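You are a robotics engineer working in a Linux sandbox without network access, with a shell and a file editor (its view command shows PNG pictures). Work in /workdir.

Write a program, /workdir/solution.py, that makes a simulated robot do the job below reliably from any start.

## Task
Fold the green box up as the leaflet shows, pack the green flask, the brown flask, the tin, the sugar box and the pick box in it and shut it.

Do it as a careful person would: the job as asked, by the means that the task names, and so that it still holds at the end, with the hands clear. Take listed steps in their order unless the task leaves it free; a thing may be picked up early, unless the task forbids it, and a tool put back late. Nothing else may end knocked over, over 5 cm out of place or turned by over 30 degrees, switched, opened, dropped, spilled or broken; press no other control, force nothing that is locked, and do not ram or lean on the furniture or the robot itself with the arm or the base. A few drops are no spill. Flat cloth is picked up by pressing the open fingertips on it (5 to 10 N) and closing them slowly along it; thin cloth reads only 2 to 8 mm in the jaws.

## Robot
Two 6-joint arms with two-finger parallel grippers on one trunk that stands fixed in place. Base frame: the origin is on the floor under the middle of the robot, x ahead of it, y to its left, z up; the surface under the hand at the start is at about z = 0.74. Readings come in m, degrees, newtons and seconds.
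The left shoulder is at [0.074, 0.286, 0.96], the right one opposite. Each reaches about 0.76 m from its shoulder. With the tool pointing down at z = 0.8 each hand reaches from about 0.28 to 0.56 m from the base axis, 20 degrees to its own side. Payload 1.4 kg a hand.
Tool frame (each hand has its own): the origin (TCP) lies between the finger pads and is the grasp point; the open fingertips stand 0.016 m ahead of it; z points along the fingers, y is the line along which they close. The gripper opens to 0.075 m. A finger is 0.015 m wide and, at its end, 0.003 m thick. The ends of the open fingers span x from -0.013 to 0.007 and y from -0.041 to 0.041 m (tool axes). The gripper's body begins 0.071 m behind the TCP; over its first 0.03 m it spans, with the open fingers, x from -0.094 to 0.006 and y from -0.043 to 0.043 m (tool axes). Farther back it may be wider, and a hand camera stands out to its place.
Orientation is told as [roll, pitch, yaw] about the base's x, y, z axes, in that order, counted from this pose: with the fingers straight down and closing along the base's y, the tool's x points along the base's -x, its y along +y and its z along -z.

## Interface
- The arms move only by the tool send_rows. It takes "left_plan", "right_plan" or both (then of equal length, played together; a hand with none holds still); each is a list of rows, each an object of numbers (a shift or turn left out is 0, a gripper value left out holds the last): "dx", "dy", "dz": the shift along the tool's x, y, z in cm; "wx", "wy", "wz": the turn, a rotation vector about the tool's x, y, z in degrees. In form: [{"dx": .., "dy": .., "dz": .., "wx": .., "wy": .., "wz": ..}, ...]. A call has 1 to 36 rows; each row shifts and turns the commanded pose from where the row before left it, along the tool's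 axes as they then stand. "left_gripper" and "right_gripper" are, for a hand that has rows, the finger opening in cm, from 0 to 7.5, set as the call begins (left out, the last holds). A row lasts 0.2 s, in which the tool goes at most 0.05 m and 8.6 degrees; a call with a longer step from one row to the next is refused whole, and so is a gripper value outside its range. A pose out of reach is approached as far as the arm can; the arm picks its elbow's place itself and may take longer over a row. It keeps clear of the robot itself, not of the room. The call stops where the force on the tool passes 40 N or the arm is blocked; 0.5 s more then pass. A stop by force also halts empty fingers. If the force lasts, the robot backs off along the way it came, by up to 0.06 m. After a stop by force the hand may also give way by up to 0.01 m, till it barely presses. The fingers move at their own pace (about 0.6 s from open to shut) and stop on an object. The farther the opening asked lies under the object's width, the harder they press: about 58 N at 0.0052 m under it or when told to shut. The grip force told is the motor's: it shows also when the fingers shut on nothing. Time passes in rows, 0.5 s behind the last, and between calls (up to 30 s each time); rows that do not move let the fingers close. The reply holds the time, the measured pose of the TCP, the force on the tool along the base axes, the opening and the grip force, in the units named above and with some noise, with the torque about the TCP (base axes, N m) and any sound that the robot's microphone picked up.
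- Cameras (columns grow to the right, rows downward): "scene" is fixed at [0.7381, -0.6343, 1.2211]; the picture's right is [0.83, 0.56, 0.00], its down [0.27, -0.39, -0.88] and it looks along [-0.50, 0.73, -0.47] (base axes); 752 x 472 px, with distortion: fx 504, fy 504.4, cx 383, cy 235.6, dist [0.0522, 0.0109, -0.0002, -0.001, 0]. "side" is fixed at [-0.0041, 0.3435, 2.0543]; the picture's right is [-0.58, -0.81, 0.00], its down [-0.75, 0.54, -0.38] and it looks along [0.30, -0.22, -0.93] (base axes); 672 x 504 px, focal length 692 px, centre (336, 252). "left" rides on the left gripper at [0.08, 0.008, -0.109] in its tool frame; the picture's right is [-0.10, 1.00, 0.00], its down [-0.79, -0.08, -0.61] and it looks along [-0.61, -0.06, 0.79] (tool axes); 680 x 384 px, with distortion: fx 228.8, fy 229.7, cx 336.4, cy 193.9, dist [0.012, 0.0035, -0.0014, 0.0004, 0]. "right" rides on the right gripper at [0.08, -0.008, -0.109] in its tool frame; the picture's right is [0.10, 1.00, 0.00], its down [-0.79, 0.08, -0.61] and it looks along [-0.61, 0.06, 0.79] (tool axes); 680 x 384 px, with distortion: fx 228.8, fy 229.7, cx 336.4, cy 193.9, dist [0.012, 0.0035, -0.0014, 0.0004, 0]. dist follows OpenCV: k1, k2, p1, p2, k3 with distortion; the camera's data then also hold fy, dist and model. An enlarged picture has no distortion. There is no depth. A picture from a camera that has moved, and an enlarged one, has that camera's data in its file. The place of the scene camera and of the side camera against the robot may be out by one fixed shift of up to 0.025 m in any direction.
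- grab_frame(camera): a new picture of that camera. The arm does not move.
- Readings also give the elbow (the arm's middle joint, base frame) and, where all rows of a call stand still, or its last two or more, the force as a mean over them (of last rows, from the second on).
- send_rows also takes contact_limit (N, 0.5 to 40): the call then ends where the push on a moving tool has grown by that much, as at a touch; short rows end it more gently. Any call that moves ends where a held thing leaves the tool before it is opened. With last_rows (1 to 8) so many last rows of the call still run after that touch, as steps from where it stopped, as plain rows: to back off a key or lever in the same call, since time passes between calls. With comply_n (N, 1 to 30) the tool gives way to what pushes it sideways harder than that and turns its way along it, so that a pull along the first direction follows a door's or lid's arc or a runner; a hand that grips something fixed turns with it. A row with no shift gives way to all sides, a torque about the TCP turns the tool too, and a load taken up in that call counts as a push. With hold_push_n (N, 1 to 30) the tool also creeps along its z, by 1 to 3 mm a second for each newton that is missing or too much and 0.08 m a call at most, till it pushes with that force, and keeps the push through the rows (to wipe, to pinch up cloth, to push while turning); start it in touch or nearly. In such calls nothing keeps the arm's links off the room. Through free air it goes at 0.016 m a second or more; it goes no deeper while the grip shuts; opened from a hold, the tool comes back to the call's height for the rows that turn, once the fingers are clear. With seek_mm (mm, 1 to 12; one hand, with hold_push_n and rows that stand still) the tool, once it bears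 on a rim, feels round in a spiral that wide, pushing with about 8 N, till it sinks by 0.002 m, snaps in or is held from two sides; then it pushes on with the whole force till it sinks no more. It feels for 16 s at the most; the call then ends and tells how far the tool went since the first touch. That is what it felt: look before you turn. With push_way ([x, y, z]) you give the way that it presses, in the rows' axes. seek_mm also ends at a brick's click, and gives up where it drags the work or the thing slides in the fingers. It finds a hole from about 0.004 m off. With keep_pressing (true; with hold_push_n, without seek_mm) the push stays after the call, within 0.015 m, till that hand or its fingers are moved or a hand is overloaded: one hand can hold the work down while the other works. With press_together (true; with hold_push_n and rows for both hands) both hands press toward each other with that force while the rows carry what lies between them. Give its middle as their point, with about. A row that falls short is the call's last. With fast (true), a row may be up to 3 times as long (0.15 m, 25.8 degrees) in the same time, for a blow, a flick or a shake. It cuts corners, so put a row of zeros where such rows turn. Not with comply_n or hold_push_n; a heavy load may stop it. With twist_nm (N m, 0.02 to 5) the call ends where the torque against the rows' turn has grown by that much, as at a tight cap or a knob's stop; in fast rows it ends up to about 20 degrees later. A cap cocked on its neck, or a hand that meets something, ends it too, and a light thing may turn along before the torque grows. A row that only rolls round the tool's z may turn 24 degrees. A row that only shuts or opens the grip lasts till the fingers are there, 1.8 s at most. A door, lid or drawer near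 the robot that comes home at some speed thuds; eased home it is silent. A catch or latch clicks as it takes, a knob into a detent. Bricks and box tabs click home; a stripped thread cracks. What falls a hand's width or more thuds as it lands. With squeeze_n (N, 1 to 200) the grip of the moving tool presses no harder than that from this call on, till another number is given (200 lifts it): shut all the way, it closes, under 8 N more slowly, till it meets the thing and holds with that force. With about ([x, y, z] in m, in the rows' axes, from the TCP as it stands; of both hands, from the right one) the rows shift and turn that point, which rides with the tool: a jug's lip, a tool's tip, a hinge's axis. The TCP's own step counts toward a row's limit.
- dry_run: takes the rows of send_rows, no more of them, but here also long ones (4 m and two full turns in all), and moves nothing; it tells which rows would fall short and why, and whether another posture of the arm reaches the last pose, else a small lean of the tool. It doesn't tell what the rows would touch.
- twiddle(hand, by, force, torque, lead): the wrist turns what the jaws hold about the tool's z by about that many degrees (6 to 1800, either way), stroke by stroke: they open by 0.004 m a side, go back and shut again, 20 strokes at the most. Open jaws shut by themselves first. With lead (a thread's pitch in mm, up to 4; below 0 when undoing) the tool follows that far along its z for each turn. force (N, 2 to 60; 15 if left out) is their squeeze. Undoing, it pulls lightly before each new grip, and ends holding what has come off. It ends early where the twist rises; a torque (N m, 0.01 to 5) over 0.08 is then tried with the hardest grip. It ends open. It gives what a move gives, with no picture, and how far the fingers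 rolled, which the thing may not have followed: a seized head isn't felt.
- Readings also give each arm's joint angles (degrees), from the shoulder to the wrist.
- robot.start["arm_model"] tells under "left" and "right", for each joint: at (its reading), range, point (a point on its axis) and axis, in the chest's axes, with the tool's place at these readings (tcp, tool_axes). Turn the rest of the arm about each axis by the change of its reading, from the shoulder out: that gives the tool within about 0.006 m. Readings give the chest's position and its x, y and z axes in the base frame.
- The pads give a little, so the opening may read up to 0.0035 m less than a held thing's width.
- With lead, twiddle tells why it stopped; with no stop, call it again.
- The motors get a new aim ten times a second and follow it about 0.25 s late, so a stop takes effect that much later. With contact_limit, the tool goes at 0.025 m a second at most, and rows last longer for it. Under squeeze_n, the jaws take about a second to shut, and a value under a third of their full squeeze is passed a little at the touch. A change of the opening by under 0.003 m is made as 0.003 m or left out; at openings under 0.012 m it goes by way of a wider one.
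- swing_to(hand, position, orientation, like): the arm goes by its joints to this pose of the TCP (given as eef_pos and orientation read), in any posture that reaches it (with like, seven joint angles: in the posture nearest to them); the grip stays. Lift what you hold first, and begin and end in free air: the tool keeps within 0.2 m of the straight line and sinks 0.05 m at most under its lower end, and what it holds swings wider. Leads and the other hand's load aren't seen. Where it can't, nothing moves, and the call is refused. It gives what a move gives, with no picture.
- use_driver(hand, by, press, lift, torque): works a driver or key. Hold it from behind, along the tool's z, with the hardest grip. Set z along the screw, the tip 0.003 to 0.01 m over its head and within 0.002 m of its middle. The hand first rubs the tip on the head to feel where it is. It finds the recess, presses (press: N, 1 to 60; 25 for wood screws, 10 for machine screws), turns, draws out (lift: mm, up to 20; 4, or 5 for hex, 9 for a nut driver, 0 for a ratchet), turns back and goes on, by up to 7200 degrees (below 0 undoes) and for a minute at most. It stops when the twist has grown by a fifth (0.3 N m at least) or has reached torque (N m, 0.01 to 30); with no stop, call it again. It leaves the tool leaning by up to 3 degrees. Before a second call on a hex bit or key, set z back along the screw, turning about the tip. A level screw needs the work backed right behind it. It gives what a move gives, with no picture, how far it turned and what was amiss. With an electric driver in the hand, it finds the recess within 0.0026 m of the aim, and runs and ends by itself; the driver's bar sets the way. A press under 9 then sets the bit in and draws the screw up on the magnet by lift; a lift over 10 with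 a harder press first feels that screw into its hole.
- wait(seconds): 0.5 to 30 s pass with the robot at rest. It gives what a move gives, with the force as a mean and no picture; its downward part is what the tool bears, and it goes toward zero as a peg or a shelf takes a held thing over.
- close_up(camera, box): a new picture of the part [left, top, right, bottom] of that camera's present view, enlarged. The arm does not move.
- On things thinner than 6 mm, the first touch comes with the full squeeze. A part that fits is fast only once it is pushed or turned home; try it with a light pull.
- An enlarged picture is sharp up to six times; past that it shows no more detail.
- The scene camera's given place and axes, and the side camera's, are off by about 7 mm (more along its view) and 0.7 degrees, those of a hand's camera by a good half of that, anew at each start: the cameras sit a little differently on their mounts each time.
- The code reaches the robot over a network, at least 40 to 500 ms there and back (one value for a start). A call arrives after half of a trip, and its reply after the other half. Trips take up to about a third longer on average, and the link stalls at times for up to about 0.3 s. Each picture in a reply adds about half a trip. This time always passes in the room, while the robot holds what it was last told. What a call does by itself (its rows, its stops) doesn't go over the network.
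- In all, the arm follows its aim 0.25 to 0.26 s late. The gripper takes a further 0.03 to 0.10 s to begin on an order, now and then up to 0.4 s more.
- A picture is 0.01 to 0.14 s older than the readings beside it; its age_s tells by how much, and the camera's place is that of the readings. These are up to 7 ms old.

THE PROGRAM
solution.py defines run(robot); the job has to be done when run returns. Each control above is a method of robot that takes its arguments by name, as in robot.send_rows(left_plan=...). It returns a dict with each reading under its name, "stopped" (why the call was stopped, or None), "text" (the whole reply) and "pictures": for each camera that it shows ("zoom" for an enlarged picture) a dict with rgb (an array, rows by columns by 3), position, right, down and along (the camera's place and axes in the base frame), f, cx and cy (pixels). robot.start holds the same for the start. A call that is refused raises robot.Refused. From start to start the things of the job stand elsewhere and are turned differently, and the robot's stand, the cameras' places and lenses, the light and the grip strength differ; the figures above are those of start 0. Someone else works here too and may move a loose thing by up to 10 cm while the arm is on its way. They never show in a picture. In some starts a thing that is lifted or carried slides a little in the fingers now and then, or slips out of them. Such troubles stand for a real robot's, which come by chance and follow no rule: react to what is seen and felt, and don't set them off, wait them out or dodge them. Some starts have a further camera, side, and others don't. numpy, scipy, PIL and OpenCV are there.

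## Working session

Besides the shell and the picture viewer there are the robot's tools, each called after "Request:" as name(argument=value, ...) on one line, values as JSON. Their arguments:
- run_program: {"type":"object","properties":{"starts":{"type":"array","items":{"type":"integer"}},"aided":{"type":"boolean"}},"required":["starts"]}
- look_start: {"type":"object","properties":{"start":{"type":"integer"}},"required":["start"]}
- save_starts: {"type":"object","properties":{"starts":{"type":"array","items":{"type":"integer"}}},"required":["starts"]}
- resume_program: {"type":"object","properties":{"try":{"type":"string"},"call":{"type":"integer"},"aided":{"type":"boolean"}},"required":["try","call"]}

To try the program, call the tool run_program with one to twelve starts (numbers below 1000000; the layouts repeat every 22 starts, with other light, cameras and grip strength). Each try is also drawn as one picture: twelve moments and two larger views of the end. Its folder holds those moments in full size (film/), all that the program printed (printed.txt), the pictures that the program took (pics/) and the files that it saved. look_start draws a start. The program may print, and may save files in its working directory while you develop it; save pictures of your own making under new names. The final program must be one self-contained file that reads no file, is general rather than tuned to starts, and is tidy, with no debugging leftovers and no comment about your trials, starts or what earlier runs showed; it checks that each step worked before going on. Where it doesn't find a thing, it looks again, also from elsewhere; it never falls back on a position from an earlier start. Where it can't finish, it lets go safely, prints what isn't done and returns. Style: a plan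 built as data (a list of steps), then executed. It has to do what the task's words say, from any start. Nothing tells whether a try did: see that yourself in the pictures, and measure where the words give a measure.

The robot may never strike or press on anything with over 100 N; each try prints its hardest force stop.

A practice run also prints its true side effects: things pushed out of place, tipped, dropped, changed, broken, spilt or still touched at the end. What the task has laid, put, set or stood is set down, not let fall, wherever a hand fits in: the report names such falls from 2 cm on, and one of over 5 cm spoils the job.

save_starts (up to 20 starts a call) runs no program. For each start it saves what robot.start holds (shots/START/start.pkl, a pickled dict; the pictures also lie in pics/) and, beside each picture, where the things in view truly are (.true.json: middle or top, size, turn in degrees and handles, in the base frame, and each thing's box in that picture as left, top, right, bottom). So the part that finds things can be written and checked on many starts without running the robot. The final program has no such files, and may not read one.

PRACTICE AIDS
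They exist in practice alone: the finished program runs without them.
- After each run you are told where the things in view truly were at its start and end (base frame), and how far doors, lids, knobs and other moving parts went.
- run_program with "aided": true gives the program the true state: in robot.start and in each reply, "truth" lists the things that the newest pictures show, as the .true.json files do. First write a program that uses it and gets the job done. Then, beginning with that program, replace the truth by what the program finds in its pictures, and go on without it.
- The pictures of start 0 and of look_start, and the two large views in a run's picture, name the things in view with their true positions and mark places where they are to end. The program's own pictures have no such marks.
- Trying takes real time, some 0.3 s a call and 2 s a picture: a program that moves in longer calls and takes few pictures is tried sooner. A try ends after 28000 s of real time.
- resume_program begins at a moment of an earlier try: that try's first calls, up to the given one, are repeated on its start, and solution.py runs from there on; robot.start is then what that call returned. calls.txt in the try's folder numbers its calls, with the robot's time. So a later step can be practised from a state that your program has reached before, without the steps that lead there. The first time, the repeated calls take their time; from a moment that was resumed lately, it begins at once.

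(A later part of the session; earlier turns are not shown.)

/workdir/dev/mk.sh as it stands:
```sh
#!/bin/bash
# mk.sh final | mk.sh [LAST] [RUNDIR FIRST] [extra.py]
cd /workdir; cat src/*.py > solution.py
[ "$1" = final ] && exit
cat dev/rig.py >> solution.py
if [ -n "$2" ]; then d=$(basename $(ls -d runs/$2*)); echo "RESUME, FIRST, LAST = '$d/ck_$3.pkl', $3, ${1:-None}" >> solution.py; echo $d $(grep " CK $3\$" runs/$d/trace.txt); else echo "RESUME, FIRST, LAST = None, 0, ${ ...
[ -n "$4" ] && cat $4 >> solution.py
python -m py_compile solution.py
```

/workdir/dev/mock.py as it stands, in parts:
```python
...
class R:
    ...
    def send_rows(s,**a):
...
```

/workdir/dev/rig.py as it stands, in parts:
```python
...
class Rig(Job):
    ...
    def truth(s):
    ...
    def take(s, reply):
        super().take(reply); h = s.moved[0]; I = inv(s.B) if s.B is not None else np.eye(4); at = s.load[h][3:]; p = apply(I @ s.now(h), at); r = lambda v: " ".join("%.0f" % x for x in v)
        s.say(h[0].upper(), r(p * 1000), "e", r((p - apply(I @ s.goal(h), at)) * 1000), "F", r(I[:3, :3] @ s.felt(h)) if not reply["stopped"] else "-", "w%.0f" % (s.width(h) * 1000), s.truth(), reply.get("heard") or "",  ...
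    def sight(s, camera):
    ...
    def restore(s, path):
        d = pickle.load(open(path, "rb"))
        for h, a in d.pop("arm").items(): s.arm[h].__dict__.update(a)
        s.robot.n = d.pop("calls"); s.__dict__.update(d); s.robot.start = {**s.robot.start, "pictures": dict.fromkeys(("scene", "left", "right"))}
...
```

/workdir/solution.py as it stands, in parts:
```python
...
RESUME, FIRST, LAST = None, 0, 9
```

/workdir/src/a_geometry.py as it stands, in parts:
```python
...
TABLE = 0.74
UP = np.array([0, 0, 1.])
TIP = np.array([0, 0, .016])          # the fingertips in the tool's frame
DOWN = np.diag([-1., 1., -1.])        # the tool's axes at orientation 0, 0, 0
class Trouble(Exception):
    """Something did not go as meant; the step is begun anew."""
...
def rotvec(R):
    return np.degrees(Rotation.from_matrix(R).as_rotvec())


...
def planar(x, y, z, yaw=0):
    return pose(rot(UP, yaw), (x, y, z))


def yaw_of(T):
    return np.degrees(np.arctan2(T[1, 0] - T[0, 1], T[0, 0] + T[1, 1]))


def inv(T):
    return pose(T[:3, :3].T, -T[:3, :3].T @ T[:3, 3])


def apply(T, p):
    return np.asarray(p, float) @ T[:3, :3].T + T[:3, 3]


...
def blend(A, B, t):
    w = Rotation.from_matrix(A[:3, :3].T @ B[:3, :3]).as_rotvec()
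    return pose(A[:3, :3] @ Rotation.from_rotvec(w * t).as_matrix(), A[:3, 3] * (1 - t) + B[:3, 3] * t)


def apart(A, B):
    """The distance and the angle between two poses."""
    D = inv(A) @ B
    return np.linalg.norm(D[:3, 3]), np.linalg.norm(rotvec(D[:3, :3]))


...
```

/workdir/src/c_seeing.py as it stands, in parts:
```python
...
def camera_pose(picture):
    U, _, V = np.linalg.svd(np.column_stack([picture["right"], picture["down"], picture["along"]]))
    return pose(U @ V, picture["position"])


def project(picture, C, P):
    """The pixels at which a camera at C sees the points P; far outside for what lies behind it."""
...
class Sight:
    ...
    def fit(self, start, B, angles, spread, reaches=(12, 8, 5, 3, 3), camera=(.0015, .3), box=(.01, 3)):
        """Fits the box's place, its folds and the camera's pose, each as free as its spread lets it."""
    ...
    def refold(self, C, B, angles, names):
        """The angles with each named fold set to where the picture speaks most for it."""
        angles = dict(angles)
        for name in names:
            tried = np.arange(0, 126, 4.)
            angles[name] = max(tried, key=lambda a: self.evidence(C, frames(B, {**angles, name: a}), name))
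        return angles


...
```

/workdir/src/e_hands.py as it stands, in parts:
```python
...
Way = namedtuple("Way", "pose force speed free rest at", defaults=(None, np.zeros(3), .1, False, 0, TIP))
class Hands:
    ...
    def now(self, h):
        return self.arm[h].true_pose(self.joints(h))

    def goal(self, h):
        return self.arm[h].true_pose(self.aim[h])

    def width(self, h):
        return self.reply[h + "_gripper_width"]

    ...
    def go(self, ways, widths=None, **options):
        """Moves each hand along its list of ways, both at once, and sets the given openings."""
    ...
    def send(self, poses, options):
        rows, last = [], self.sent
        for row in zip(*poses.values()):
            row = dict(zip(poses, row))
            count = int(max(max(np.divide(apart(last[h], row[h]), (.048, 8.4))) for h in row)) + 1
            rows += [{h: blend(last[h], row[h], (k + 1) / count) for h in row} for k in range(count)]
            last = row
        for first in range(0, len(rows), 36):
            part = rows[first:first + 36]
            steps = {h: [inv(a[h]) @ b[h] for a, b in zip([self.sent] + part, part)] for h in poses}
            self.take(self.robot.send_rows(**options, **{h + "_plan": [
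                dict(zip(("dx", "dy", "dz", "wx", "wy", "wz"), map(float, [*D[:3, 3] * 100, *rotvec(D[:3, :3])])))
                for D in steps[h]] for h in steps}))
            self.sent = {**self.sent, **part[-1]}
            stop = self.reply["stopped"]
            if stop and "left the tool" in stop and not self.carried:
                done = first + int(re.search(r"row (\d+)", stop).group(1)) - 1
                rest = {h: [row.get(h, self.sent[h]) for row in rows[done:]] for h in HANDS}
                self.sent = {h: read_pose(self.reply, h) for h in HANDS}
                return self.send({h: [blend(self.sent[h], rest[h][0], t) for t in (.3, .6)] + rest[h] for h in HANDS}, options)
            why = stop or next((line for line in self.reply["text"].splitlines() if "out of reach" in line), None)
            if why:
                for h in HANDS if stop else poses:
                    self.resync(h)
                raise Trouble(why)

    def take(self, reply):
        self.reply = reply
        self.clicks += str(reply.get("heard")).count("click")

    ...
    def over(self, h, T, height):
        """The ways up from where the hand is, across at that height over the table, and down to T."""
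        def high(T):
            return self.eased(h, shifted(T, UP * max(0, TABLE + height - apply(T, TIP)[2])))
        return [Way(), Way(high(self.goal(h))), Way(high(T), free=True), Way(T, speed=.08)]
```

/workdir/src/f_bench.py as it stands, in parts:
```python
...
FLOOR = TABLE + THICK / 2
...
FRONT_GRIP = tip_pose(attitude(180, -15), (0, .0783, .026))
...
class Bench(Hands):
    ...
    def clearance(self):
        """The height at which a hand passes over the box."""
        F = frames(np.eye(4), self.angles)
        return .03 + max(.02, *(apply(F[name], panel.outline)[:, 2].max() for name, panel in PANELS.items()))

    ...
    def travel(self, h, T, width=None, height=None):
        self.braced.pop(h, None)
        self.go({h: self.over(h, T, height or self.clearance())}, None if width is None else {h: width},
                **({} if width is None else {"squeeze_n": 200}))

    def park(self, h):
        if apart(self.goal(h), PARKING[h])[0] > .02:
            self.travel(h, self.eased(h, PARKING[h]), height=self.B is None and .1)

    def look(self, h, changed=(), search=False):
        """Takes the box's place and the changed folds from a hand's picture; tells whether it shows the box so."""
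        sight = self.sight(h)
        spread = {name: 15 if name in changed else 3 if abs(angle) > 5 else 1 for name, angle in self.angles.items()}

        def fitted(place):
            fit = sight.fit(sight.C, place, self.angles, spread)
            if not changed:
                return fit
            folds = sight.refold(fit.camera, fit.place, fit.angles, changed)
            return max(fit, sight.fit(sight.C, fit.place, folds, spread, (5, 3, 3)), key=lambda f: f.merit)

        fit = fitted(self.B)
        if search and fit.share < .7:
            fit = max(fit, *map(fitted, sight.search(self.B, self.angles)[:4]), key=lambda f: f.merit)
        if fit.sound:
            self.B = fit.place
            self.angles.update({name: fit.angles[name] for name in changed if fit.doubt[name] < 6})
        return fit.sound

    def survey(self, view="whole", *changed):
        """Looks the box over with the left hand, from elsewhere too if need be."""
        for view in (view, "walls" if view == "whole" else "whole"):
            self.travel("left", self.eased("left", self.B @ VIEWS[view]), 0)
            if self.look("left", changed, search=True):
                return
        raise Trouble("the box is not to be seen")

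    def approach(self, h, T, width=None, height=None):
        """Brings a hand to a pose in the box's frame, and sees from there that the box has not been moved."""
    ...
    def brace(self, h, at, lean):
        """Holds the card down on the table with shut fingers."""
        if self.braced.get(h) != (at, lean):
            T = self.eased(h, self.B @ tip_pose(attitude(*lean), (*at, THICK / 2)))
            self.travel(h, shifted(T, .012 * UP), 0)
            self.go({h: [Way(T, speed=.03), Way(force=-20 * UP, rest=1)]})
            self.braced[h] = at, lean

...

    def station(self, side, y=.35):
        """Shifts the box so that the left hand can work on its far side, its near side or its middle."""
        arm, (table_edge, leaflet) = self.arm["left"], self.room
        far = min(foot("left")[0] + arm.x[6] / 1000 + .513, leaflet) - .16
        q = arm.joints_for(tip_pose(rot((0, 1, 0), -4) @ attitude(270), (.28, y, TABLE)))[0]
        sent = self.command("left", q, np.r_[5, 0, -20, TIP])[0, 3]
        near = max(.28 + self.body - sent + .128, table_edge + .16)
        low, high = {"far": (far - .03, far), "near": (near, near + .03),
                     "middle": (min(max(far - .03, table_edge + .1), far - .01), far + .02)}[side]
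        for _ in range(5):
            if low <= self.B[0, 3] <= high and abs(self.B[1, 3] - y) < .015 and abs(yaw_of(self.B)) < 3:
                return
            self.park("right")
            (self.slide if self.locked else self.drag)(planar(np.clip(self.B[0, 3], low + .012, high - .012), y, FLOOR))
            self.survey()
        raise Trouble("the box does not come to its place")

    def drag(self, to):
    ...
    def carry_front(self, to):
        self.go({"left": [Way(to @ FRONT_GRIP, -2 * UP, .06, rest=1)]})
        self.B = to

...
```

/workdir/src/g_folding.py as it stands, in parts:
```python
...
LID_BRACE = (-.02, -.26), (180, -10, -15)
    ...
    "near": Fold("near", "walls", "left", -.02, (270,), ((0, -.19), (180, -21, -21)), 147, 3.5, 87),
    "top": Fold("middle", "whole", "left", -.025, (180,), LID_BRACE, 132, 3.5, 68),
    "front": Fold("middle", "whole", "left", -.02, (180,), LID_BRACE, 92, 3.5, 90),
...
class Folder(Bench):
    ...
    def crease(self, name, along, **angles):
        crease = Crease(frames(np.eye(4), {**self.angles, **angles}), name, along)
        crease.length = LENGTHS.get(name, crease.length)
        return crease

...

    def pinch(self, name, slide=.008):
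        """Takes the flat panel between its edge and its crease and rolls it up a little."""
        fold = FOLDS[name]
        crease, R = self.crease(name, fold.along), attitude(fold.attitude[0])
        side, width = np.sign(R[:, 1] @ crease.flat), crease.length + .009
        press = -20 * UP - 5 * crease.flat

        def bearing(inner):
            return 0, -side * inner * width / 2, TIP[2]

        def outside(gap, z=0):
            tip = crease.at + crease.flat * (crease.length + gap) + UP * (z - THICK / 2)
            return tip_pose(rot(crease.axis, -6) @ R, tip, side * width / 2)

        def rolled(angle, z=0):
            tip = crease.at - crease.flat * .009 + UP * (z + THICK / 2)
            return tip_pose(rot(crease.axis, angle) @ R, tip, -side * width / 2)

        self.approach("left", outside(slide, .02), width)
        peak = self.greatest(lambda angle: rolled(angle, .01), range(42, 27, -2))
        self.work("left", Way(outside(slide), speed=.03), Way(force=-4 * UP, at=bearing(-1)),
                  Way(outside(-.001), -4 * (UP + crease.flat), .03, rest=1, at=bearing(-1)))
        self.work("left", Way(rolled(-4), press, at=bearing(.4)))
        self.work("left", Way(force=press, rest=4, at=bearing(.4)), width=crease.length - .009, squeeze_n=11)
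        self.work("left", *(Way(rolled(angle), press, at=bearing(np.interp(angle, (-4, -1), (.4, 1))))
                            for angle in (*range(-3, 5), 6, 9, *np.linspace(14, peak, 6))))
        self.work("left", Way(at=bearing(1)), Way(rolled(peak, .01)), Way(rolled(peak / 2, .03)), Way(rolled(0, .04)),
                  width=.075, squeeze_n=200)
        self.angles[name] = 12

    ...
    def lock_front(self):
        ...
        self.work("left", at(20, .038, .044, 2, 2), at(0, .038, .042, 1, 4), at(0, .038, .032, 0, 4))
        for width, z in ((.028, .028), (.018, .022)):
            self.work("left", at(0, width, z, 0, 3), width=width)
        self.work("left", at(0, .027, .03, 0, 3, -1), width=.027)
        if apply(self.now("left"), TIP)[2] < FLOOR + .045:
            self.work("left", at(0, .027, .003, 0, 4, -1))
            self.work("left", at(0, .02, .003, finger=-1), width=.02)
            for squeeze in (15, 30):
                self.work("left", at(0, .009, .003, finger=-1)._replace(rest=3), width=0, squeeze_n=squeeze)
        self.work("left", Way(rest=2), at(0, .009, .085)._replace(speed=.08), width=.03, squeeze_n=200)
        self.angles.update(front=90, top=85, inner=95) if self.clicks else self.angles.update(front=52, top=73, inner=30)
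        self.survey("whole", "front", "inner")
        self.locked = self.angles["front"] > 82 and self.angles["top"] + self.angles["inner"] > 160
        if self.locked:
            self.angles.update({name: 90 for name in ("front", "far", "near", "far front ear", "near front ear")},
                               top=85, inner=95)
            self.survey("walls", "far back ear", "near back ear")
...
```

```bash
cd /workdir && awk '/STEP 7/,/STEP 8/' runs/059_start0/trace.txt | grep -v "approach\|settle" | cut -c1-130 | head -48; awk '/STEP 1/,/STEP 3/' runs/059_start0/trace.txt | grep "pinch\|LOOK" | cut -c1-130;  head -60 runs/059_start7/trace.txt | grep -v "learn L\|learn R" | cut -c1-130
```

```text
164 run STEP 7 crease the top of the front wall
168 pinch L -23 191 1 e 2 -1 2 F -2 1 11 w66 box -1 -1 -1   
169 pinch L -23 145 -1 e 2 -1 -1 F 0 -5 1 w66 box -1 -1 -1   
170 pinch L -24 145 -1 e 1 -0 -1 F -1 -5 -20 w63 box -1 -1 -1   
171 pinch L -28 114 -3 e -3 -12 -5 F -1 37 37 w50 box 1 -1 -1 top=2 FFE=96  
172 pinch L -22 164 39 e 3 5 -2 F 15 10 19 w75 box 1 -1 -1 FFE=87  
173 survey L -68 -32 210 e 2 -2 -0 F 5 23 -90 w0 box 1 -1 -1   
174 survey LOOK n255 s0.78 c0.92 k2 top:1~2.4/2 B 405 346 -1 box 1 1 -0  
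178 pinch L -25 192 0 e 0 1 2 F -1 1 12 w66 box -1 -0 -0   
179 pinch L -25 146 -1 e 0 0 -1 F 1 -5 2 w66 box -1 -0 -0   
180 pinch L -25 146 -1 e 0 0 -1 F -1 -5 -20 w63 box -1 -0 -0   
181 pinch L -29 117 -5 e -4 -9 -6 F -4 35 37 w46 box 0 -0 -0 FFE=92  
182 pinch L -22 163 42 e 3 4 0 F 15 10 17 w75 box 3 -1 -1 FFE=87  
183 survey L -69 -30 210 e 1 -0 -0 F 5 23 -89 w0 box 3 -1 -1   
184 survey LOOK n270 s0.83 c0.92 k2 top:2~2.4/3 B 409 345 -2 box 1 1 -1  
188 pinch L -23 191 0 e 2 -1 2 F -2 2 11 w66 box 0 -1 -1   
189 pinch L -24 145 -1 e 1 -1 -1 F 1 -5 2 w66 box 0 -1 -1   
190 pinch L -23 145 -1 e 2 -1 -1 F -0 -4 -19 w64 box 0 -1 -1   
191 pinch L -27 116 -4 e -2 -10 -6 F -6 33 36 w48 box 1 -1 -1 FFE=95  
192 pinch L -23 163 40 e 2 4 -1 F 15 10 18 w75 box 4 -1 -2 FFE=87  
193 survey L -70 -31 211 e 0 -1 1 F 4 23 -90 w0 box 4 -1 -2   
194 survey LOOK n269 s0.83 c0.92 k2 top:3~2.5/3 B 413 344 -3 box 1 2 -1  
195 back_off L -74 -30 210 e -1 -1 0 F 0 0 0 w20 box 1 2 -1   
196 park L -120 119 197 e -1 -1 -1 F 17 -16 54 w20 box 1 2 -1   
197 back_off R -26 -254 56 e -5 5 5 F 4 8 -34 w20 box 1 -0 -1   
198 park R -52 -649 209 e -2 -1 0 F 14 41 -52 w20 box 1 -0 -1   
199 survey L -68 -33 209 e 2 -3 -1 F -3 21 -30 w0 box 1 -0 -1   
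200 survey LOOK n248 s0.72 c0.92 k2 top:3~2.5/3 B 413 343 -3 box 1 0 -1  
201 brace R -25 -258 12 e -5 2 -1 F 8 -140 277 w0 box 1 0 -1   
202 brace R -25 -260 0 e -5 0 -1 F 0 -1 1 w0 box 1 0 -1   
207 pinch L -24 191 0 e 1 -0 2 F -2 1 11 w66 box -1 -2 -1   
208 pinch L -24 146 -1 e 1 -0 -1 F -0 -4 1 w66 box -1 -2 -1   
209 pinch L -24 145 -1 e 1 -1 -1 F -1 -4 -20 w63 box -1 -2 -1   
210 pinch L -27 115 -4 e -2 -11 -6 F -8 30 36 w48 box 1 -2 -1 FFE=94  
211 pinch L -21 165 41 e 4 6 -1 F 15 10 17 w75 box 2 -2 -1 FFE=87  
212 survey L -69 -32 212 e 1 -2 2 F 4 23 -87 w0 box 2 -2 -1   
213 survey LOOK n260 s0.80 c0.92 k2 top:3~2.5/3 B 416 342 -3 box 1 2 -0  
218 pinch L -22 194 -0 e 3 2 1 F -1 1 15 w66 box 0 -1 -0   
219 pinch L -23 147 -2 e 2 2 -2 F -0 -5 2 w66 box 0 -1 -0   
220 pinch L -23 146 -1 e 2 0 -1 F -1 -5 -20 w61 box 0 -1 -0   
221 pinch L -26 116 -4 e -1 -10 -6 F -8 30 32 w47 box 1 -1 -0 FFE=94  
222 pinch L -22 163 40 e 3 4 -2 F 15 11 15 w75 box 5 -2 -1 FFE=87  
223 survey L -69 -33 210 e 1 -3 -0 F 3 23 -87 w0 box 5 -2 -1   
224 survey LOOK n255 s0.80 c0.91 k2 top:3~2.4/4 B 420 341 -4 box 1 1 -0  
229 pinch L -23 192 0 e 2 1 1 F -2 1 16 w67 box -0 -1 -0   
230 pinch L -24 146 -2 e 1 -0 -2 F 1 -5 3 w66 box -0 -1 -0   
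231 pinch L -23 145 -1 e 2 -0 -1 F -0 -5 -19 w63 box -0 -1 -0   
232 pinch L -27 113 -5 e -2 -13 -6 F -8 29 34 w46 box 1 -1 -0 top=4 FFE=98  
47 approach LOOK n84 s0.92 c1.00 k1 B 400 357 -0 box -1 -4 -0  
49 pinch L 159 -20 -1 e 1 0 0 F -2 3 25 w62 box -1 -4 -0   
50 pinch L 112 -20 -3 e -4 0 -3 F -3 1 -0 w62 box -1 -4 -0   
51 pinch L 113 -20 -3 e -3 0 -4 F -5 -0 -19 w55 box -1 -4 -0   
52 pinch L 93 -20 -7 e -5 0 -8 F 169 -10 -191 w48 box -2 -4 -0 far=45  
53 pinch L 139 -18 42 e 11 2 1 F 44 -10 -89 w75 box -3 -4 -0 far=17  
55 survey LOOK n131 s0.99 c1.00 k2 far:16~4.5/17 B 397 354 -0 box -0 -1 -0  
57 approach LOOK n64 s0.96 c1.00 k1 B 396 357 0 box 1 -4 -1  
69 survey LOOK n116 s0.91 c1.00 k2 far:85~1.2/85 B 396 355 -0 box 0 -1 -0  
73 approach LOOK n44 s0.96 c1.00 k1 B 397 359 -0 box 0 -5 -1  
79 survey LOOK n184 s0.94 c1.00 k1 B 382 345 -0 box -0 0 -0  
83 approach LOOK n69 s0.99 c1.00 k1 B 382 346 0 box 0 -1 -1  
85 pinch L -165 -21 -0 e -7 -1 1 F -3 8 47 w63 box 0 -1 -1   
86 pinch L -123 -20 1 e -7 0 1 F 4 -1 0 w62 box 0 -1 -1   
87 pinch L -119 -19 1 e -3 1 1 F 6 -1 -24 w53 box 0 -1 -1   
88 pinch L -100 -18 -2 e -2 2 -3 F -15 1 38 w49 box 0 -1 -1 near=46  
89 pinch L -135 -21 42 e -6 -1 0 F -7 -12 -55 w75 box 0 -1 -1 near=18  
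92 survey LOOK n116 s0.91 c1.00 k2 near:16~4.9/18 B 381 344 -0 box 1 1 -0  
95 approach LOOK n50 s0.93 c1.00 k1 B 381 342 -0 box 0 3 -1  
105 survey LOOK n100 s0.87 c0.99 k2 near:85~1.6/85 B 383 344 -1 box 0 1 0  
0 run STEP 0 find the blank and calibrate the arms
8 survey L -69 -31 215 e 1 -1 5 F 10 -14 -48 w0    
9 survey LOOK n196 s0.98 c1.00 k1 B 506 250 9   
10 park R -264 -513 209 e 0 1 -0 F -6 -32 30 w75    
11 approach L -3 1 19 e -3 1 -3 F -7 -3 34 w75    
12 approach LOOK n50 s0.96 c1.00 k1 B 505 254 9   
13 approach L 1 -1 19 e 1 -1 -2 F -1 -0 -4 w75    
14 settle L -2 0 24 e -2 0 3 F 1 -0 0 w75    
15 settle L -0 0 23 e -0 0 2 F -1 0 -0 w75    
16 drag L -0 1 -0 e -0 1 -1 F 2 -0 12 w75    
17 drag L -85 115 35 e 5 3 3 F 11 -12 72 w75    
18 survey L -69 -31 213 e 1 -1 3 F 2 5 -96 w0    
19 survey LOOK n205 s0.98 c1.00 k1 B 421 342 8   
20 approach L -1 0 22 e -1 0 0 F -4 -2 80 w74    
21 approach LOOK n49 s0.96 c0.99 k1 B 420 346 8   
22 approach L 1 -1 21 e 1 -1 -0 F -0 -0 -1 w74    
23 drag L -1 -0 1 e -1 -0 -0 F -1 0 8 w74    
24 drag L -18 9 34 e 4 2 3 F 2 -1 -26 w74    
25 survey L -69 -28 215 e 1 2 5 F 1 4 -100 w0    
26 survey LOOK n205 s0.98 c1.00 k1 B 402 347 7   
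27 approach L -1 0 21 e -1 0 -0 F -1 -3 99 w75    
28 approach LOOK n50 s0.96 c0.99 k1 B 402 349 7   
29 approach L -1 -0 21 e -1 -0 -1 F -1 -0 -5 w75    
30 drag L 1 0 1 e 1 0 0 F -0 -0 10 w75    
31 drag L 2 2 34 e 6 0 2 F 0 0 -43 w75    
32 survey L -68 -29 213 e 2 1 3 F 1 4 -99 w0    
33 survey LOOK n201 s0.98 c1.00 k1 B 396 348 5   
34 approach L -3 1 24 e -3 1 2 F 1 -4 106 w74    
35 approach LOOK n52 s0.96 c1.00 k1 B 395 352 5   
36 approach L 0 2 23 e 0 2 1 F -0 -1 -1 w74    
37 drag L 0 2 2 e 0 2 0 F -1 -1 11 w74    
38 drag L 7 -3 36 e 7 -1 5 F 0 1 -48 w74    
39 survey L -68 -31 213 e 2 -1 3 F 1 4 -100 w0    
40 survey LOOK n205 s0.98 c1.00 k1 B 398 346 4   
41 approach L -2 -0 22 e -2 -0 0 F 0 -4 103 w75    
42 approach LOOK n50 s0.96 c0.99 k1 B 398 348 4   
43 approach L -1 -1 21 e -1 -1 -0 F -1 -0 -3 w75    
44 drag L 0 1 2 e 0 1 0 F 0 -0 11 w74    
45 drag L 6 3 36 e 6 1 5 F 0 0 -46 w75    
46 survey L -68 -30 214 e 2 0 4 F 1 4 -100 w0    
47 survey LOOK n205 s0.99 c1.00 k1 B 398 348 3   
48 back_off L -70 -24 214 e 2 0 4 F -1 -0 -3 w20    
49 park L -92 131 200 e -2 3 1 F 20 -14 56 w20    
50 back_off R -109 -640 204 e -2 3 -5 F 0 -1 3 w75    
58 survey L -69 -31 210 e 1 -1 0 F 4 -13 -89 w0    
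59 survey LOOK n200 s0.98 c1.00 k1 B 394 346 4   
60 approach L -2 1 21 e -2 1 -0 F 0 -5 103 w75    
61 approach LOOK n50 s0.96 c1.00 k1 B 392 348 4   
```

```bash
cd /workdir && python - <<'E'
import re
def sub(f,a,b):
    s=open(f).read(); assert s.count(a)==1,(f,a,s.count(a)); open(f,'w').write(s.replace(a,b))
sub('src/e_hands.py','''            self.take(self.robot.send_rows(**options, **{h + "_plan": [
                dict(zip(("dx", "dy", "dz", "wx", "wy", "wz"), map(float, [*D[:3, 3] * 100, *rotvec(D[:3, :3])])))
                for D in steps[h]] for h in steps}))
            self.sent = {**self.sent, **part[-1]}
''','''            reply = self.robot.send_rows(**options, **{h + "_plan": [
                dict(zip(("dx", "dy", "dz", "wx", "wy", "wz"), map(float, [*D[:3, 3] * 100, *rotvec(D[:3, :3])])))
                for D in steps[h]] for h in steps})
            self.sent = {**self.sent, **part[-1]}
            self.take(reply)
''')
sub('src/f_bench.py','''        self.braced.pop(h, None)
        self.go({h: self.over(h, T, height or self.clearance())}, None if width is None else {h: width},
                **({} if width is None else {"squeeze_n": 200}))
''','''        """Brings a hand over the box to a pose; the opening changes only once the fingers are clear."""
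        self.braced.pop(h, None)
        height = height or self.clearance()
        ways = self.over(h, T, height)
        if width is None:
            return self.go({h: ways})
        if abs(width - self.width(h)) > .003 and apply(self.goal(h), TIP)[2] < TABLE + height - .02:
            self.go({h: ways[:2]})
            ways = ways[2:]
        self.go({h: ways}, {h: width}, squeeze_n=200)
''')
sub('src/f_bench.py','''if fit.doubt[name] < 6})''','''if fit.doubt[name] < 6 and -9 < fit.angles[name] < 112})''')
sub('src/c_seeing.py','np.arange(0, 126, 4.)','np.arange(0, 106, 4.)')
sub('src/f_bench.py','''        near = max(.28 + self.body - sent + .128, table_edge + .16)
        low, high = {"far": (far - .03, far), "near": (near, near + .03),
                     "middle": (min(max(far - .03, table_edge + .1), far - .01), far + .02)}[side]
        for _ in range(5):
            if low <= self.B[0, 3] <= high and abs(self.B[1, 3] - y) < .015 and abs(yaw_of(self.B)) < 3:
                return
            self.park("right")
            (self.slide if self.locked else self.drag)(planar(np.clip(self.B[0, 3], low + .012, high - .012), y, FLOOR))
            self.survey()
        raise Trouble("the box does not come to its place")
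''','''        near, least = max(.28 + self.body - sent + .128, table_edge + .16), max(.37, table_edge + .1)
        low, high = {"far": (min(least, far - .03), far), "near": (near, max(near + .03, .45)),
                     "middle": (min(least, far - .01), far + .02)}[side]
        for _ in range(6):
            askew = abs((yaw_of(self.B) - yaw + 180) % 360 - 180) > (3 if self.locked else 14)
            if low <= self.B[0, 3] <= high and abs(self.B[1, 3] - y) < .018 and not askew:
                return
            self.park("right")
            to = planar(np.clip(self.B[0, 3], low + .015, high - .015), y, FLOOR, yaw)
            (self.slide if self.locked else self.drag)(to)
            self.survey()
        raise Trouble("the box does not come to its place")
''')
sub('src/f_bench.py','def station(self, side, y=.35):','def station(self, side, y=.35, yaw=0):')
sub('src/f_bench.py','''        self.go({"left": [Way(to @ FRONT_GRIP, -2 * UP, .06, rest=1)]})
''','''        shares = np.linspace(0, 1, int(apart(self.B, to)[1] / 15) + 2)[1:]
        self.go({"left": [Way(blend(self.B, to, t) @ FRONT_GRIP, -2 * UP, .06) for t in shares] + [Way(force=-2 * UP)]})
''')
sub('src/g_folding.py','def pinch(self, name, slide=.008):','def pinch(self, name, slide=.008, press=20, push=5, squeeze=11):')
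sub('src/g_folding.py','press = -20 * UP - 5 * crease.flat','press = -press * UP - push * crease.flat')
sub('src/g_folding.py','squeeze_n=11)','squeeze_n=squeeze)')
E
cat > dev/x1.py <<'E'

def run(robot):
    g = Rig(robot); g.restore("/workdir/runs/" + RESUME)
    try:
        g.brace("right", *LID_BRACE)
        work = g.work
        def stepped(h, *ways, **k):
            if len(ways) < 14: return work(h, *ways, **k)
            for part in (ways[:2], ways[2:4], ways[4:6], ways[6:8], ways[8:10], ways[10:]):
                work(h, *part, **k); R = inv(g.B) @ g.now(h); w = g.width(h)
                print("roll %.1f" % np.degrees(np.arcsin(R[2, 1])), "w %.1f" % (w * 1000), "grip %.1f" % g.reply["left_gripper_force"], "tips", *[np.round(apply(R, (0, s * w / 2, .016))[1:] * 1000, 1) for s in (-1, 1)], "top %.1f inner %.1f" % (g.tA["top"], g.tA["inner"]))
                if part is not ways and len(part) == 2 and g.robot.n % 2: g.robot.close_up(camera="scene", box=BOX(g))
        g.work = stepped
        def BOX(g):
            p = robot.start["pictures"].get("scene") or g.robot.grab_frame(camera="scene")["pictures"]["scene"]; x, y = project(p, camera_pose(p), apply(inv(g.off) @ g.B, (-.025, .16, .02))); return [int(x - 45), int(y - 30), int(x + 45), int(y + 30)]
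        g.pinch("top"); print(g.tA["top"])
        g.park("left"); h = "left"; print(np.round((g.now(h) - g.goal(h))[:3, 3] * 1000, 1)); S = g.sent[h]
        g.take(g.robot.swing_to(hand=h, position=list(map(float, S[:3, 3])), orientation=list(map(float, Rotation.from_matrix(S[:3, :3] @ DOWN).as_euler("xyz", degrees=True))), like=list(g.reply["left_joint angles"])))
        print(g.reply["text"]); print(np.round((g.now(h) - g.goal(h))[:3, 3] * 1000, 1), np.round(S[:3, 3], 4))
        for k in range(2): g.survey(); print(np.round((g.now(h) - g.goal(h))[:3, 3] * 1000, 1)); g.park(h); print(np.round((g.now(h) - g.goal(h))[:3, 3] * 1000, 1))
    except Exception as e: print("CRASH", repr(e), [(t.name, t.lineno) for t in traceback.extract_tb(e.__traceback__)][-4:])
E
dev/mk.sh && python dev/mock.py 0 7; dev/mk.sh 9 059_start0 7 dev/x1.py
```

```text
0 calls 267 | rows | 2761 | lowx 0.246 | (4, 'left', 'J6', 'lift_edge', 'pinch') | cpu 10
7 calls 303 | rows | 3074 | lowx 0.237 | (2, 'left', 'J4', 'lift_edge', 'pinch') | cpu 11
059_start0 164 mark CK 7
```

Request:
resume_program(try="059_start0", call=164, aided=true)

```text
start 0: the program ran to its end; ended at 475 s after 27 calls; force stops 0; side effects: kit box lid is still touched; picture: runs/060_start0/film.png
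truly, at the start (base frame, m): green box middle [0.371, 0.251, 0.741], turned -179.0 degrees; green flask middle [0.387, -0.256, 0.758], turned -86.0 degrees; green box inside top [0.371, 0.249, 0.743], turned -179.0 degrees; brown flask middle [0.311, -0.262, 0.758], turned -86.0 degrees; tin middle [0.519, -0.201, 0.757], turned -86.0 degrees; sugar box middle [0.526, -0.291, 0.758], turned -86.0 degrees; pick box middle [0.456, -0.251, 0.757], turned -86.0 degrees; green box right lid wing middle [0.251, 0.035, 0.741], turned to 0.0 degrees (shut 90.0, open 0.0); green box lid middle [0.373, 0.04, 0.741], turned to 0.0 degrees (shut 90.0, open 0.0); green box right back ear middle [0.239, 0.142, 0.741], turned to 0.0 degrees (shut 90.0, open 0.0); green box back wall middle [0.372, 0.143, 0.741], turned to -0.0 degrees (shut 90.0, open 0.0); green box lid flap middle [0.374, -0.059, 0.741], turned to 0.0 degrees (shut 90.0, open 0.0); kit goods board middle [0.418, -0.254, 0.744], turned -86.0 degrees; green box right side middle [0.238, 0.25, 0.741], turned to 0.0 degrees (shut 90.0, open 0.0); green box left lid wing middle [0.496, 0.038, 0.741], turned to 0.0 degrees (shut 90.0, open 0.0); green box left back ear middle [0.505, 0.145, 0.741], turned to 0.0 degrees (shut 90.0, open 0.0)
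truly, at the end (base frame, m): green box middle [0.413, 0.346, 0.742], turned 179.0 degrees; green flask middle [0.387, -0.256, 0.758], turned -86.0 degrees; green box inside top [0.413, 0.344, 0.743], turned 179.0 degrees; brown flask middle [0.311, -0.262, 0.758], turned -86.0 degrees; tin middle [0.519, -0.201, 0.757], turned -86.0 degrees; sugar box middle [0.526, -0.291, 0.758], turned -86.0 degrees; pick box middle [0.456, -0.251, 0.757], turned -86.0 degrees; green box lid flap middle [0.408, 0.036, 0.741], turned to 0.1 degrees (shut 90.0, open 0.0); green box lid middle [0.409, 0.135, 0.741], turned to -0.0 degrees (shut 90.0, open 0.0); green box right lid wing middle [0.287, 0.133, 0.742], turned to 0.1 degrees (shut 90.0, open 0.0); green box left lid wing middle [0.532, 0.13, 0.742], turned to 0.1 degrees (shut 90.0, open 0.0); green box back wall middle [0.411, 0.238, 0.741], turned to -0.0 degrees (shut 90.0, open 0.0); green box right back ear middle [0.332, 0.267, 0.77], turned to 85.1 degrees (shut 90.0, open 0.0); green box right front ear middle [0.334, 0.427, 0.77], turned to 86.1 degrees (shut 90.0, open 0.0); green box left back ear middle [0.491, 0.263, 0.77], turned to 83.6 degrees (shut 90.0, open 0.0); green box right side middle [0.304, 0.348, 0.768], turned to 85.2 degrees (shut 90.0, open 0.0)
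truly, parts that move: green box right lid wing turns from 90 (shut) to 0 (open) degrees: 0 at the start, 0 to 0.1 on the way, 0.1 at the end; green box lid turns from 90 (shut) to 0 (open) degrees: 0 at the start, 0 to 0.5 on the way, -0 at the end; green box right back ear turns from 90 (shut) to 0 (open) degrees: 0 at the start, -18.4 to 145.7 on the way, 85.1 at the end; green box back wall turns from 90 (shut) to 0 (open) degrees: -0 at the start, -0.1 to -0 on the way, -0 at the end; green box lid flap turns from 90 (shut) to 0 (open) degrees: 0 at the start, 0 to 0.1 on the way, 0.1 at the end; green box right side turns from 90 (shut) to 0 (open) degrees: 0 at the start, 0 to 143.7 on the way, 85.2 at the end; green box left lid wing turns from 90 (shut) to 0 (open) degrees: 0 at the start, 0 to 0.1 on the way, 0.1 at the end; green box left back ear turns from 90 (shut) to 0 (open) degrees: 0 at the start, -21.7 to 146 on the way, 83.6 at the end
roll -2.3 w 63.7 grip 10.2 tips [ 1.266e+02 -1.000e-01] [190.2  -2.7] top 0.5 inner -0.1
roll -0.2 w 63.4 grip 10.1 tips [1.267e+02 1.000e-01] [ 1.901e+02 -1.000e-01] top 1.7 inner 1.4
roll 1.8 w 63.4 grip 9.2 tips [1.266e+02 1.000e-01] [189.9   2.1] top 2.9 inner 2.6
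roll 3.8 w 63.4 grip 8.9 tips [1.265e+02 1.000e-01] [189.7   4.3] top 4.1 inner 3.8
roll 8.6 w 63.2 grip 7.1 tips [126.1   0.3] [188.6   9.7] top 7.1 inner 6.7
roll 36.2 w 49.9 grip 0.1 tips [120.7   1.3] [160.8  30.8] top 2.1 inner -1.2
2.1
[ 1.9 -0.8  0.9]
time_s: 462.8
left_eef_pos: [0.3058, 0.4719, 0.9562]
left_orientation: [-0.4, -1.8, 15.3]
left_wrist_force: [4.2, 1.9, 1.3]
left_ft_torque: [0.05, -0.07, -0.03]
left_gripper_width: 0.0749
left_gripper_force: 0.0
left_joint angles: [-32.9, 13.8, 0.0, 94.1, 70.4, 89.1, -17.6]
left_elbow: [0.13, 0.345, 1.2159]
right_eef_pos: [0.3797, 0.0786, 0.7563]
right_orientation: [15.8, -8.5, 0.8]
right_wrist_force: [-0.2, -2.4, 20.3]
right_ft_torque: [0.08, 0.04, -0.01]
right_gripper_width: 0.0
right_gripper_force: 41.6
right_joint angles: [44.5, 54.2, 0.0, 78.5, 30.3, 84.4, 43.4]
right_elbow: [0.227, -0.1359, 1.1141]
chest position: [-0.0002, -0.0002, 0.9599]
chest axes: [[1.0, 0.0, 0.0003], [0.0, 1.0, 0.0001], [-0.0003, -0.0001, 1.0]]
[ 0.6 -0.2  1. ] [0.2995 0.4686 0.9592]
[-0.3  0.8 -0.1]
[1.7 0.7 0.6]
[-0.5 -0.6 -0.7]
[0.9 1.3 1.9]
```

```bash
cd /workdir && cat > dev/x1.py <<'E'

def run(robot):
    g = Rig(robot); g.restore("/workdir/runs/" + RESUME)
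    try:
        g.brace("right", *LID_BRACE)
        work = g.work
        def stepped(h, *ways, **k):
            if len(ways) < 14: return work(h, *ways, **k)
            for part in (ways[:4], ways[4:8], ways[8:10], ways[10:11], ways[11:12], ways[12:14], ways[14:]):
                work(h, *part, width=.04, squeeze_n=11); R = inv(g.B) @ g.now(h); w = g.width(h)
                print("roll %.1f" % np.degrees(np.arcsin(R[2, 1])), "w %.1f" % (w * 1000), "grip %.1f" % g.reply["left_gripper_force"], "tips", *[np.round(apply(R, (0, s * w / 2, .016))[1:] * 1000, 1) for s in (-1, 1)], "top %.1f inner %.1f" % (g.tA["top"], g.tA["inner"]))
        g.work = stepped
        g.pinch("top"); print(g.tA["top"], g.tA["inner"])
    except Exception as e: print("CRASH", repr(e), [(t.name, t.lineno) for t in traceback.extract_tb(e.__traceback__)][-4:])
E
dev/mk.sh 9 059_start0 7 dev/x1.py
```

```text
059_start0 164 mark CK 7
```

Request:
resume_program(try="059_start0", call=164, aided=true)

```text
start 0: the program ran to its end; ended at 462 s after 16 calls; force stops 0; side effects: kit box lid is still touched; picture: runs/061_start0/film.png
truly, at the start (base frame, m): green box middle [0.371, 0.251, 0.741], turned -179.0 degrees; green flask middle [0.387, -0.256, 0.758], turned -86.0 degrees; green box inside top [0.371, 0.249, 0.743], turned -179.0 degrees; brown flask middle [0.311, -0.262, 0.758], turned -86.0 degrees; tin middle [0.519, -0.201, 0.757], turned -86.0 degrees; sugar box middle [0.526, -0.291, 0.758], turned -86.0 degrees; pick box middle [0.456, -0.251, 0.757], turned -86.0 degrees; green box right lid wing middle [0.251, 0.035, 0.741], turned to 0.0 degrees (shut 90.0, open 0.0); green box lid middle [0.373, 0.04, 0.741], turned to 0.0 degrees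 (shut 90.0, open 0.0); green box right back ear middle [0.239, 0.142, 0.741], turned to 0.0 degrees (shut 90.0, open 0.0); green box back wall middle [0.372, 0.143, 0.741], turned to -0.0 degrees (shut 90.0, open 0.0); green box lid flap middle [0.374, -0.059, 0.741], turned to 0.0 degrees (shut 90.0, open 0.0); kit goods board middle [0.418, -0.254, 0.744], turned -86.0 degrees; green box right side middle [0.238, 0.25, 0.741], turned to 0.0 degrees (shut 90.0, open 0.0); green box left lid wing middle [0.496, 0.038, 0.741], turned to 0.0 degrees (shut 90.0, open 0.0); green box left back ear middle [0.505, 0.145, 0.741], turned to 0.0 degrees (shut 90.0, open 0.0)
truly, at the end (base frame, m): green box middle [0.418, 0.345, 0.742], turned 178.0 degrees; green flask middle [0.387, -0.256, 0.758], turned -86.0 degrees; green box inside top [0.418, 0.343, 0.743], turned 178.0 degrees; brown flask middle [0.311, -0.262, 0.758], turned -86.0 degrees; tin middle [0.519, -0.201, 0.757], turned -86.0 degrees; sugar box middle [0.526, -0.291, 0.758], turned -86.0 degrees; pick box middle [0.456, -0.251, 0.757], turned -86.0 degrees; green box lid flap middle [0.408, 0.035, 0.741], turned to 0.1 degrees (shut 90.0, open 0.0); green box lid middle [0.411, 0.133, 0.741], turned to -0.0 degrees (shut 90.0, open 0.0); green box inner wall middle [0.424, 0.512, 0.744], turned to 1.4 degrees (shut 90.0, open 0.0); green box wall top middle [0.423, 0.483, 0.742], turned to 3.6 degrees (shut 90.0, open 0.0); green box front wall middle [0.422, 0.453, 0.742], turned to 0.0 degrees (shut 90.0, open 0.0); green box right front ear middle [0.342, 0.428, 0.77], turned to 86.0 degrees (shut 90.0, open 0.0); green box right lid wing middle [0.289, 0.134, 0.742], turned to 0.1 degrees (shut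 90.0, open 0.0); green box left front ear middle [0.5, 0.422, 0.77], turned to 86.7 degrees (shut 90.0, open 0.0); green box left lid wing middle [0.533, 0.126, 0.742], turned to 0.1 degrees (shut 90.0, open 0.0)
truly, parts that move: green box right lid wing turns from 90 (shut) to 0 (open) degrees: 0 at the start, 0 to 0.1 on the way, 0.1 at the end; green box lid turns from 90 (shut) to 0 (open) degrees: 0 at the start, 0 to 0 on the way, -0 at the end; green box right back ear turns from 90 (shut) to 0 (open) degrees: 0 at the start, 0 to 85.1 on the way, 85.1 at the end; green box back wall turns from 90 (shut) to 0 (open) degrees: -0 at the start, -0 to -0 on the way, -0 at the end; green box lid flap turns from 90 (shut) to 0 (open) degrees: 0 at the start, 0 to 0.1 on the way, 0.1 at the end; green box right side turns from 90 (shut) to 0 (open) degrees: 0 at the start, 0 to 0 on the way, 0 at the end; green box left lid wing turns from 90 (shut) to 0 (open) degrees: 0 at the start, 0 to 0.1 on the way, 0.1 at the end; green box left back ear turns from 90 (shut) to 0 (open) degrees: 0 at the start, 0 to 83.6 on the way, 83.6 at the end
roll -0.4 w 64.0 grip 11.6 tips [125.9   0.3] [ 1.899e+02 -1.000e-01] top 1.5 inner 1.2
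roll 3.7 w 63.7 grip 11.2 tips [125.4  -0. ] [188.9   4.1] top 4.0 inner 3.8
roll 8.1 w 63.4 grip 9.2 tips [ 1.252e+02 -1.000e-01] [188.    8.9] top 6.8 inner 6.5
roll 13.1 w 63.2 grip 6.9 tips [124.7   0.2] [186.2  14.5] top 9.9 inner 9.4
roll 19.2 w 60.3 grip 8.4 tips [127.4   0.7] [184.3  20.6] top 13.0 inner 12.7
roll 30.4 w 50.7 grip 7.3 tips [135.8   2.4] [179.5  28.1] top 19.1 inner 15.1
roll 38.3 w 41.6 grip 0.2 tips [130.7   1.6] [163.1  27.4] top 3.6 inner 1.4
3.6 1.4
```

```bash
cd /workdir && python - <<'E'
def sub(f,a,b):
    s=open(f).read(); assert s.count(a)==1,(f,a,s.count(a)); open(f,'w').write(s.replace(a,b))
f='src/g_folding.py'
sub(f,'def pinch(self, name, slide=.008, press=20, push=5, squeeze=11):','def pinch(self, name, slide=.008):')
sub(f,'press = -press * UP - push * crease.flat','press = -20 * UP - 5 * crease.flat')
sub(f,'''        self.work("left", Way(force=press, rest=4, at=bearing(.4)), width=crease.length - .009, squeeze_n=squeeze)
        self.work("left", *(Way(rolled(angle), press, at=bearing(np.interp(angle, (-4, -1), (.4, 1))))
                            for angle in (*range(-3, 5), 6, 9, *np.linspace(14, peak, 6))))
''','''        self.work("left", Way(force=press, rest=3, at=bearing(.4)), width=crease.length - .006, squeeze_n=11)
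        self.work("left", *map(rolling, range(-3, 5)))
        self.work("left", *map(rolling, (6, 9, 13, 17, 21, 25)), rolling(28, 8), width=crease.length - .012, squeeze_n=14)
        self.work("left", *map(rolling, np.linspace(28, peak, 4)[1:]), rolling(peak, 6))
''')
sub(f,'''        self.approach("left", outside(slide, .02), width)
''','''        def rolling(angle, rest=0):
            return Way(rolled(angle), press, rest=rest, at=bearing(np.interp(angle, (-4, -1), (.4, 1))))

        self.approach("left", outside(slide, .02), width)
''')
sub(f,'"left", -.025, (180,), LID_BRACE, 132','"left", -.033, (180,), LID_BRACE, 132')
sub('dev/rig.py','''"w%.0f" % (s.width(h) * 1000), s.truth()''','''"w%.0f/%.0f" % (s.width(h) * 1000, reply[h + "_gripper_force"]), s.truth()''')
E
dev/mk.sh 16 059_start0 7
```

```text
059_start0 164 mark CK 7
```

Request:
resume_program(try="059_start0", call=164, aided=true)

```text
start 0: the program ran to its end; ended at 744 s after 156 calls; force stops 0; side effects: kit box lid is still touched; picture: runs/062_start0/film.png
truly, at the start (base frame, m): green box middle [0.371, 0.251, 0.741], turned -179.0 degrees; green flask middle [0.387, -0.256, 0.758], turned -86.0 degrees; green box inside top [0.371, 0.249, 0.743], turned -179.0 degrees; brown flask middle [0.311, -0.262, 0.758], turned -86.0 degrees; tin middle [0.519, -0.201, 0.757], turned -86.0 degrees; sugar box middle [0.526, -0.291, 0.758], turned -86.0 degrees; pick box middle [0.456, -0.251, 0.757], turned -86.0 degrees; green box right lid wing middle [0.251, 0.035, 0.741], turned to 0.0 degrees (shut 90.0, open 0.0); green box lid middle [0.373, 0.04, 0.741], turned to 0.0 degrees (shut 90.0, open 0.0); green box right back ear middle [0.239, 0.142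, 0.741], turned to 0.0 degrees (shut 90.0, open 0.0); green box back wall middle [0.372, 0.143, 0.741], turned to -0.0 degrees (shut 90.0, open 0.0); green box lid flap middle [0.374, -0.059, 0.741], turned to 0.0 degrees (shut 90.0, open 0.0); kit goods board middle [0.418, -0.254, 0.744], turned -86.0 degrees; green box right side middle [0.238, 0.25, 0.741], turned to 0.0 degrees (shut 90.0, open 0.0); green box left lid wing middle [0.496, 0.038, 0.741], turned to 0.0 degrees (shut 90.0, open 0.0); green box left back ear middle [0.505, 0.145, 0.741], turned to 0.0 degrees (shut 90.0, open 0.0)
truly, at the end (base frame, m): green box middle [0.42, 0.342, 0.742], turned 178.0 degrees; green flask middle [0.387, -0.256, 0.758], turned -86.0 degrees; green box inside top [0.42, 0.34, 0.743], turned 178.0 degrees; brown flask middle [0.311, -0.262, 0.758], turned -86.0 degrees; tin middle [0.519, -0.201, 0.757], turned -86.0 degrees; sugar box middle [0.526, -0.291, 0.758], turned -86.0 degrees; pick box middle [0.456, -0.251, 0.757], turned -86.0 degrees; green box lid flap middle [0.407, 0.032, 0.742], turned to 0.1 degrees (shut 90.0, open 0.0); green box lid middle [0.411, 0.131, 0.741], turned to 0.1 degrees (shut 90.0, open 0.0); green box right lid wing middle [0.288, 0.132, 0.742], turned to 0.1 degrees (shut 90.0, open 0.0); green box left lid wing middle [0.533, 0.122, 0.742], turned to 0.1 degrees (shut 90.0, open 0.0); green box back wall middle [0.415, 0.234, 0.742], turned to -0.1 degrees (shut 90.0, open 0.0); green box right back ear middle [0.339, 0.264, 0.769], turned to 84.9 degrees (shut 90.0, open 0.0); green box right side middle [0.313, 0.346, 0.768], turned to 89.0 degrees (shut 90.0, open 0.0); green box left back ear middle [0.494, 0.257,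 0.769], turned to 83.5 degrees (shut 90.0, open 0.0); green box wall top middle [0.423, 0.42, 0.795], turned to 86.3 degrees (shut 90.0, open 0.0)
truly, parts that move: green box right lid wing turns from 90 (shut) to 0 (open) degrees: 0 at the start, 0 to 0.1 on the way, 0.1 at the end; green box lid turns from 90 (shut) to 0 (open) degrees: 0 at the start, 0 to 0.7 on the way, 0.1 at the end; green box right back ear turns from 90 (shut) to 0 (open) degrees: 0 at the start, 0 to 85.1 on the way, 84.9 at the end; green box back wall turns from 90 (shut) to 0 (open) degrees: -0 at the start, -0.1 to -0 on the way, -0.1 at the end; green box lid flap turns from 90 (shut) to 0 (open) degrees: 0 at the start, 0 to 0.1 on the way, 0.1 at the end; green box right side turns from 90 (shut) to 0 (open) degrees: 0 at the start, 0 to 90.6 on the way, 89 at the end; green box left lid wing turns from 90 (shut) to 0 (open) degrees: 0 at the start, 0 to 0.1 on the way, 0.1 at the end; green box left back ear turns from 90 (shut) to 0 (open) degrees: 0 at the start, 0 to 83.6 on the way, 83.5 at the end
Trying to roll the front wall in and lock it: the fold does not stay
Trying to roll the front wall in and lock it: the fold does not stay
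Trying to roll the front wall in and lock it: the fold does not stay
Trying to roll the front wall in and lock it: the fold does not stay
GAVE UP at 8
top=69 front=90 inner=93 calls 320 sim 743 real 391
```

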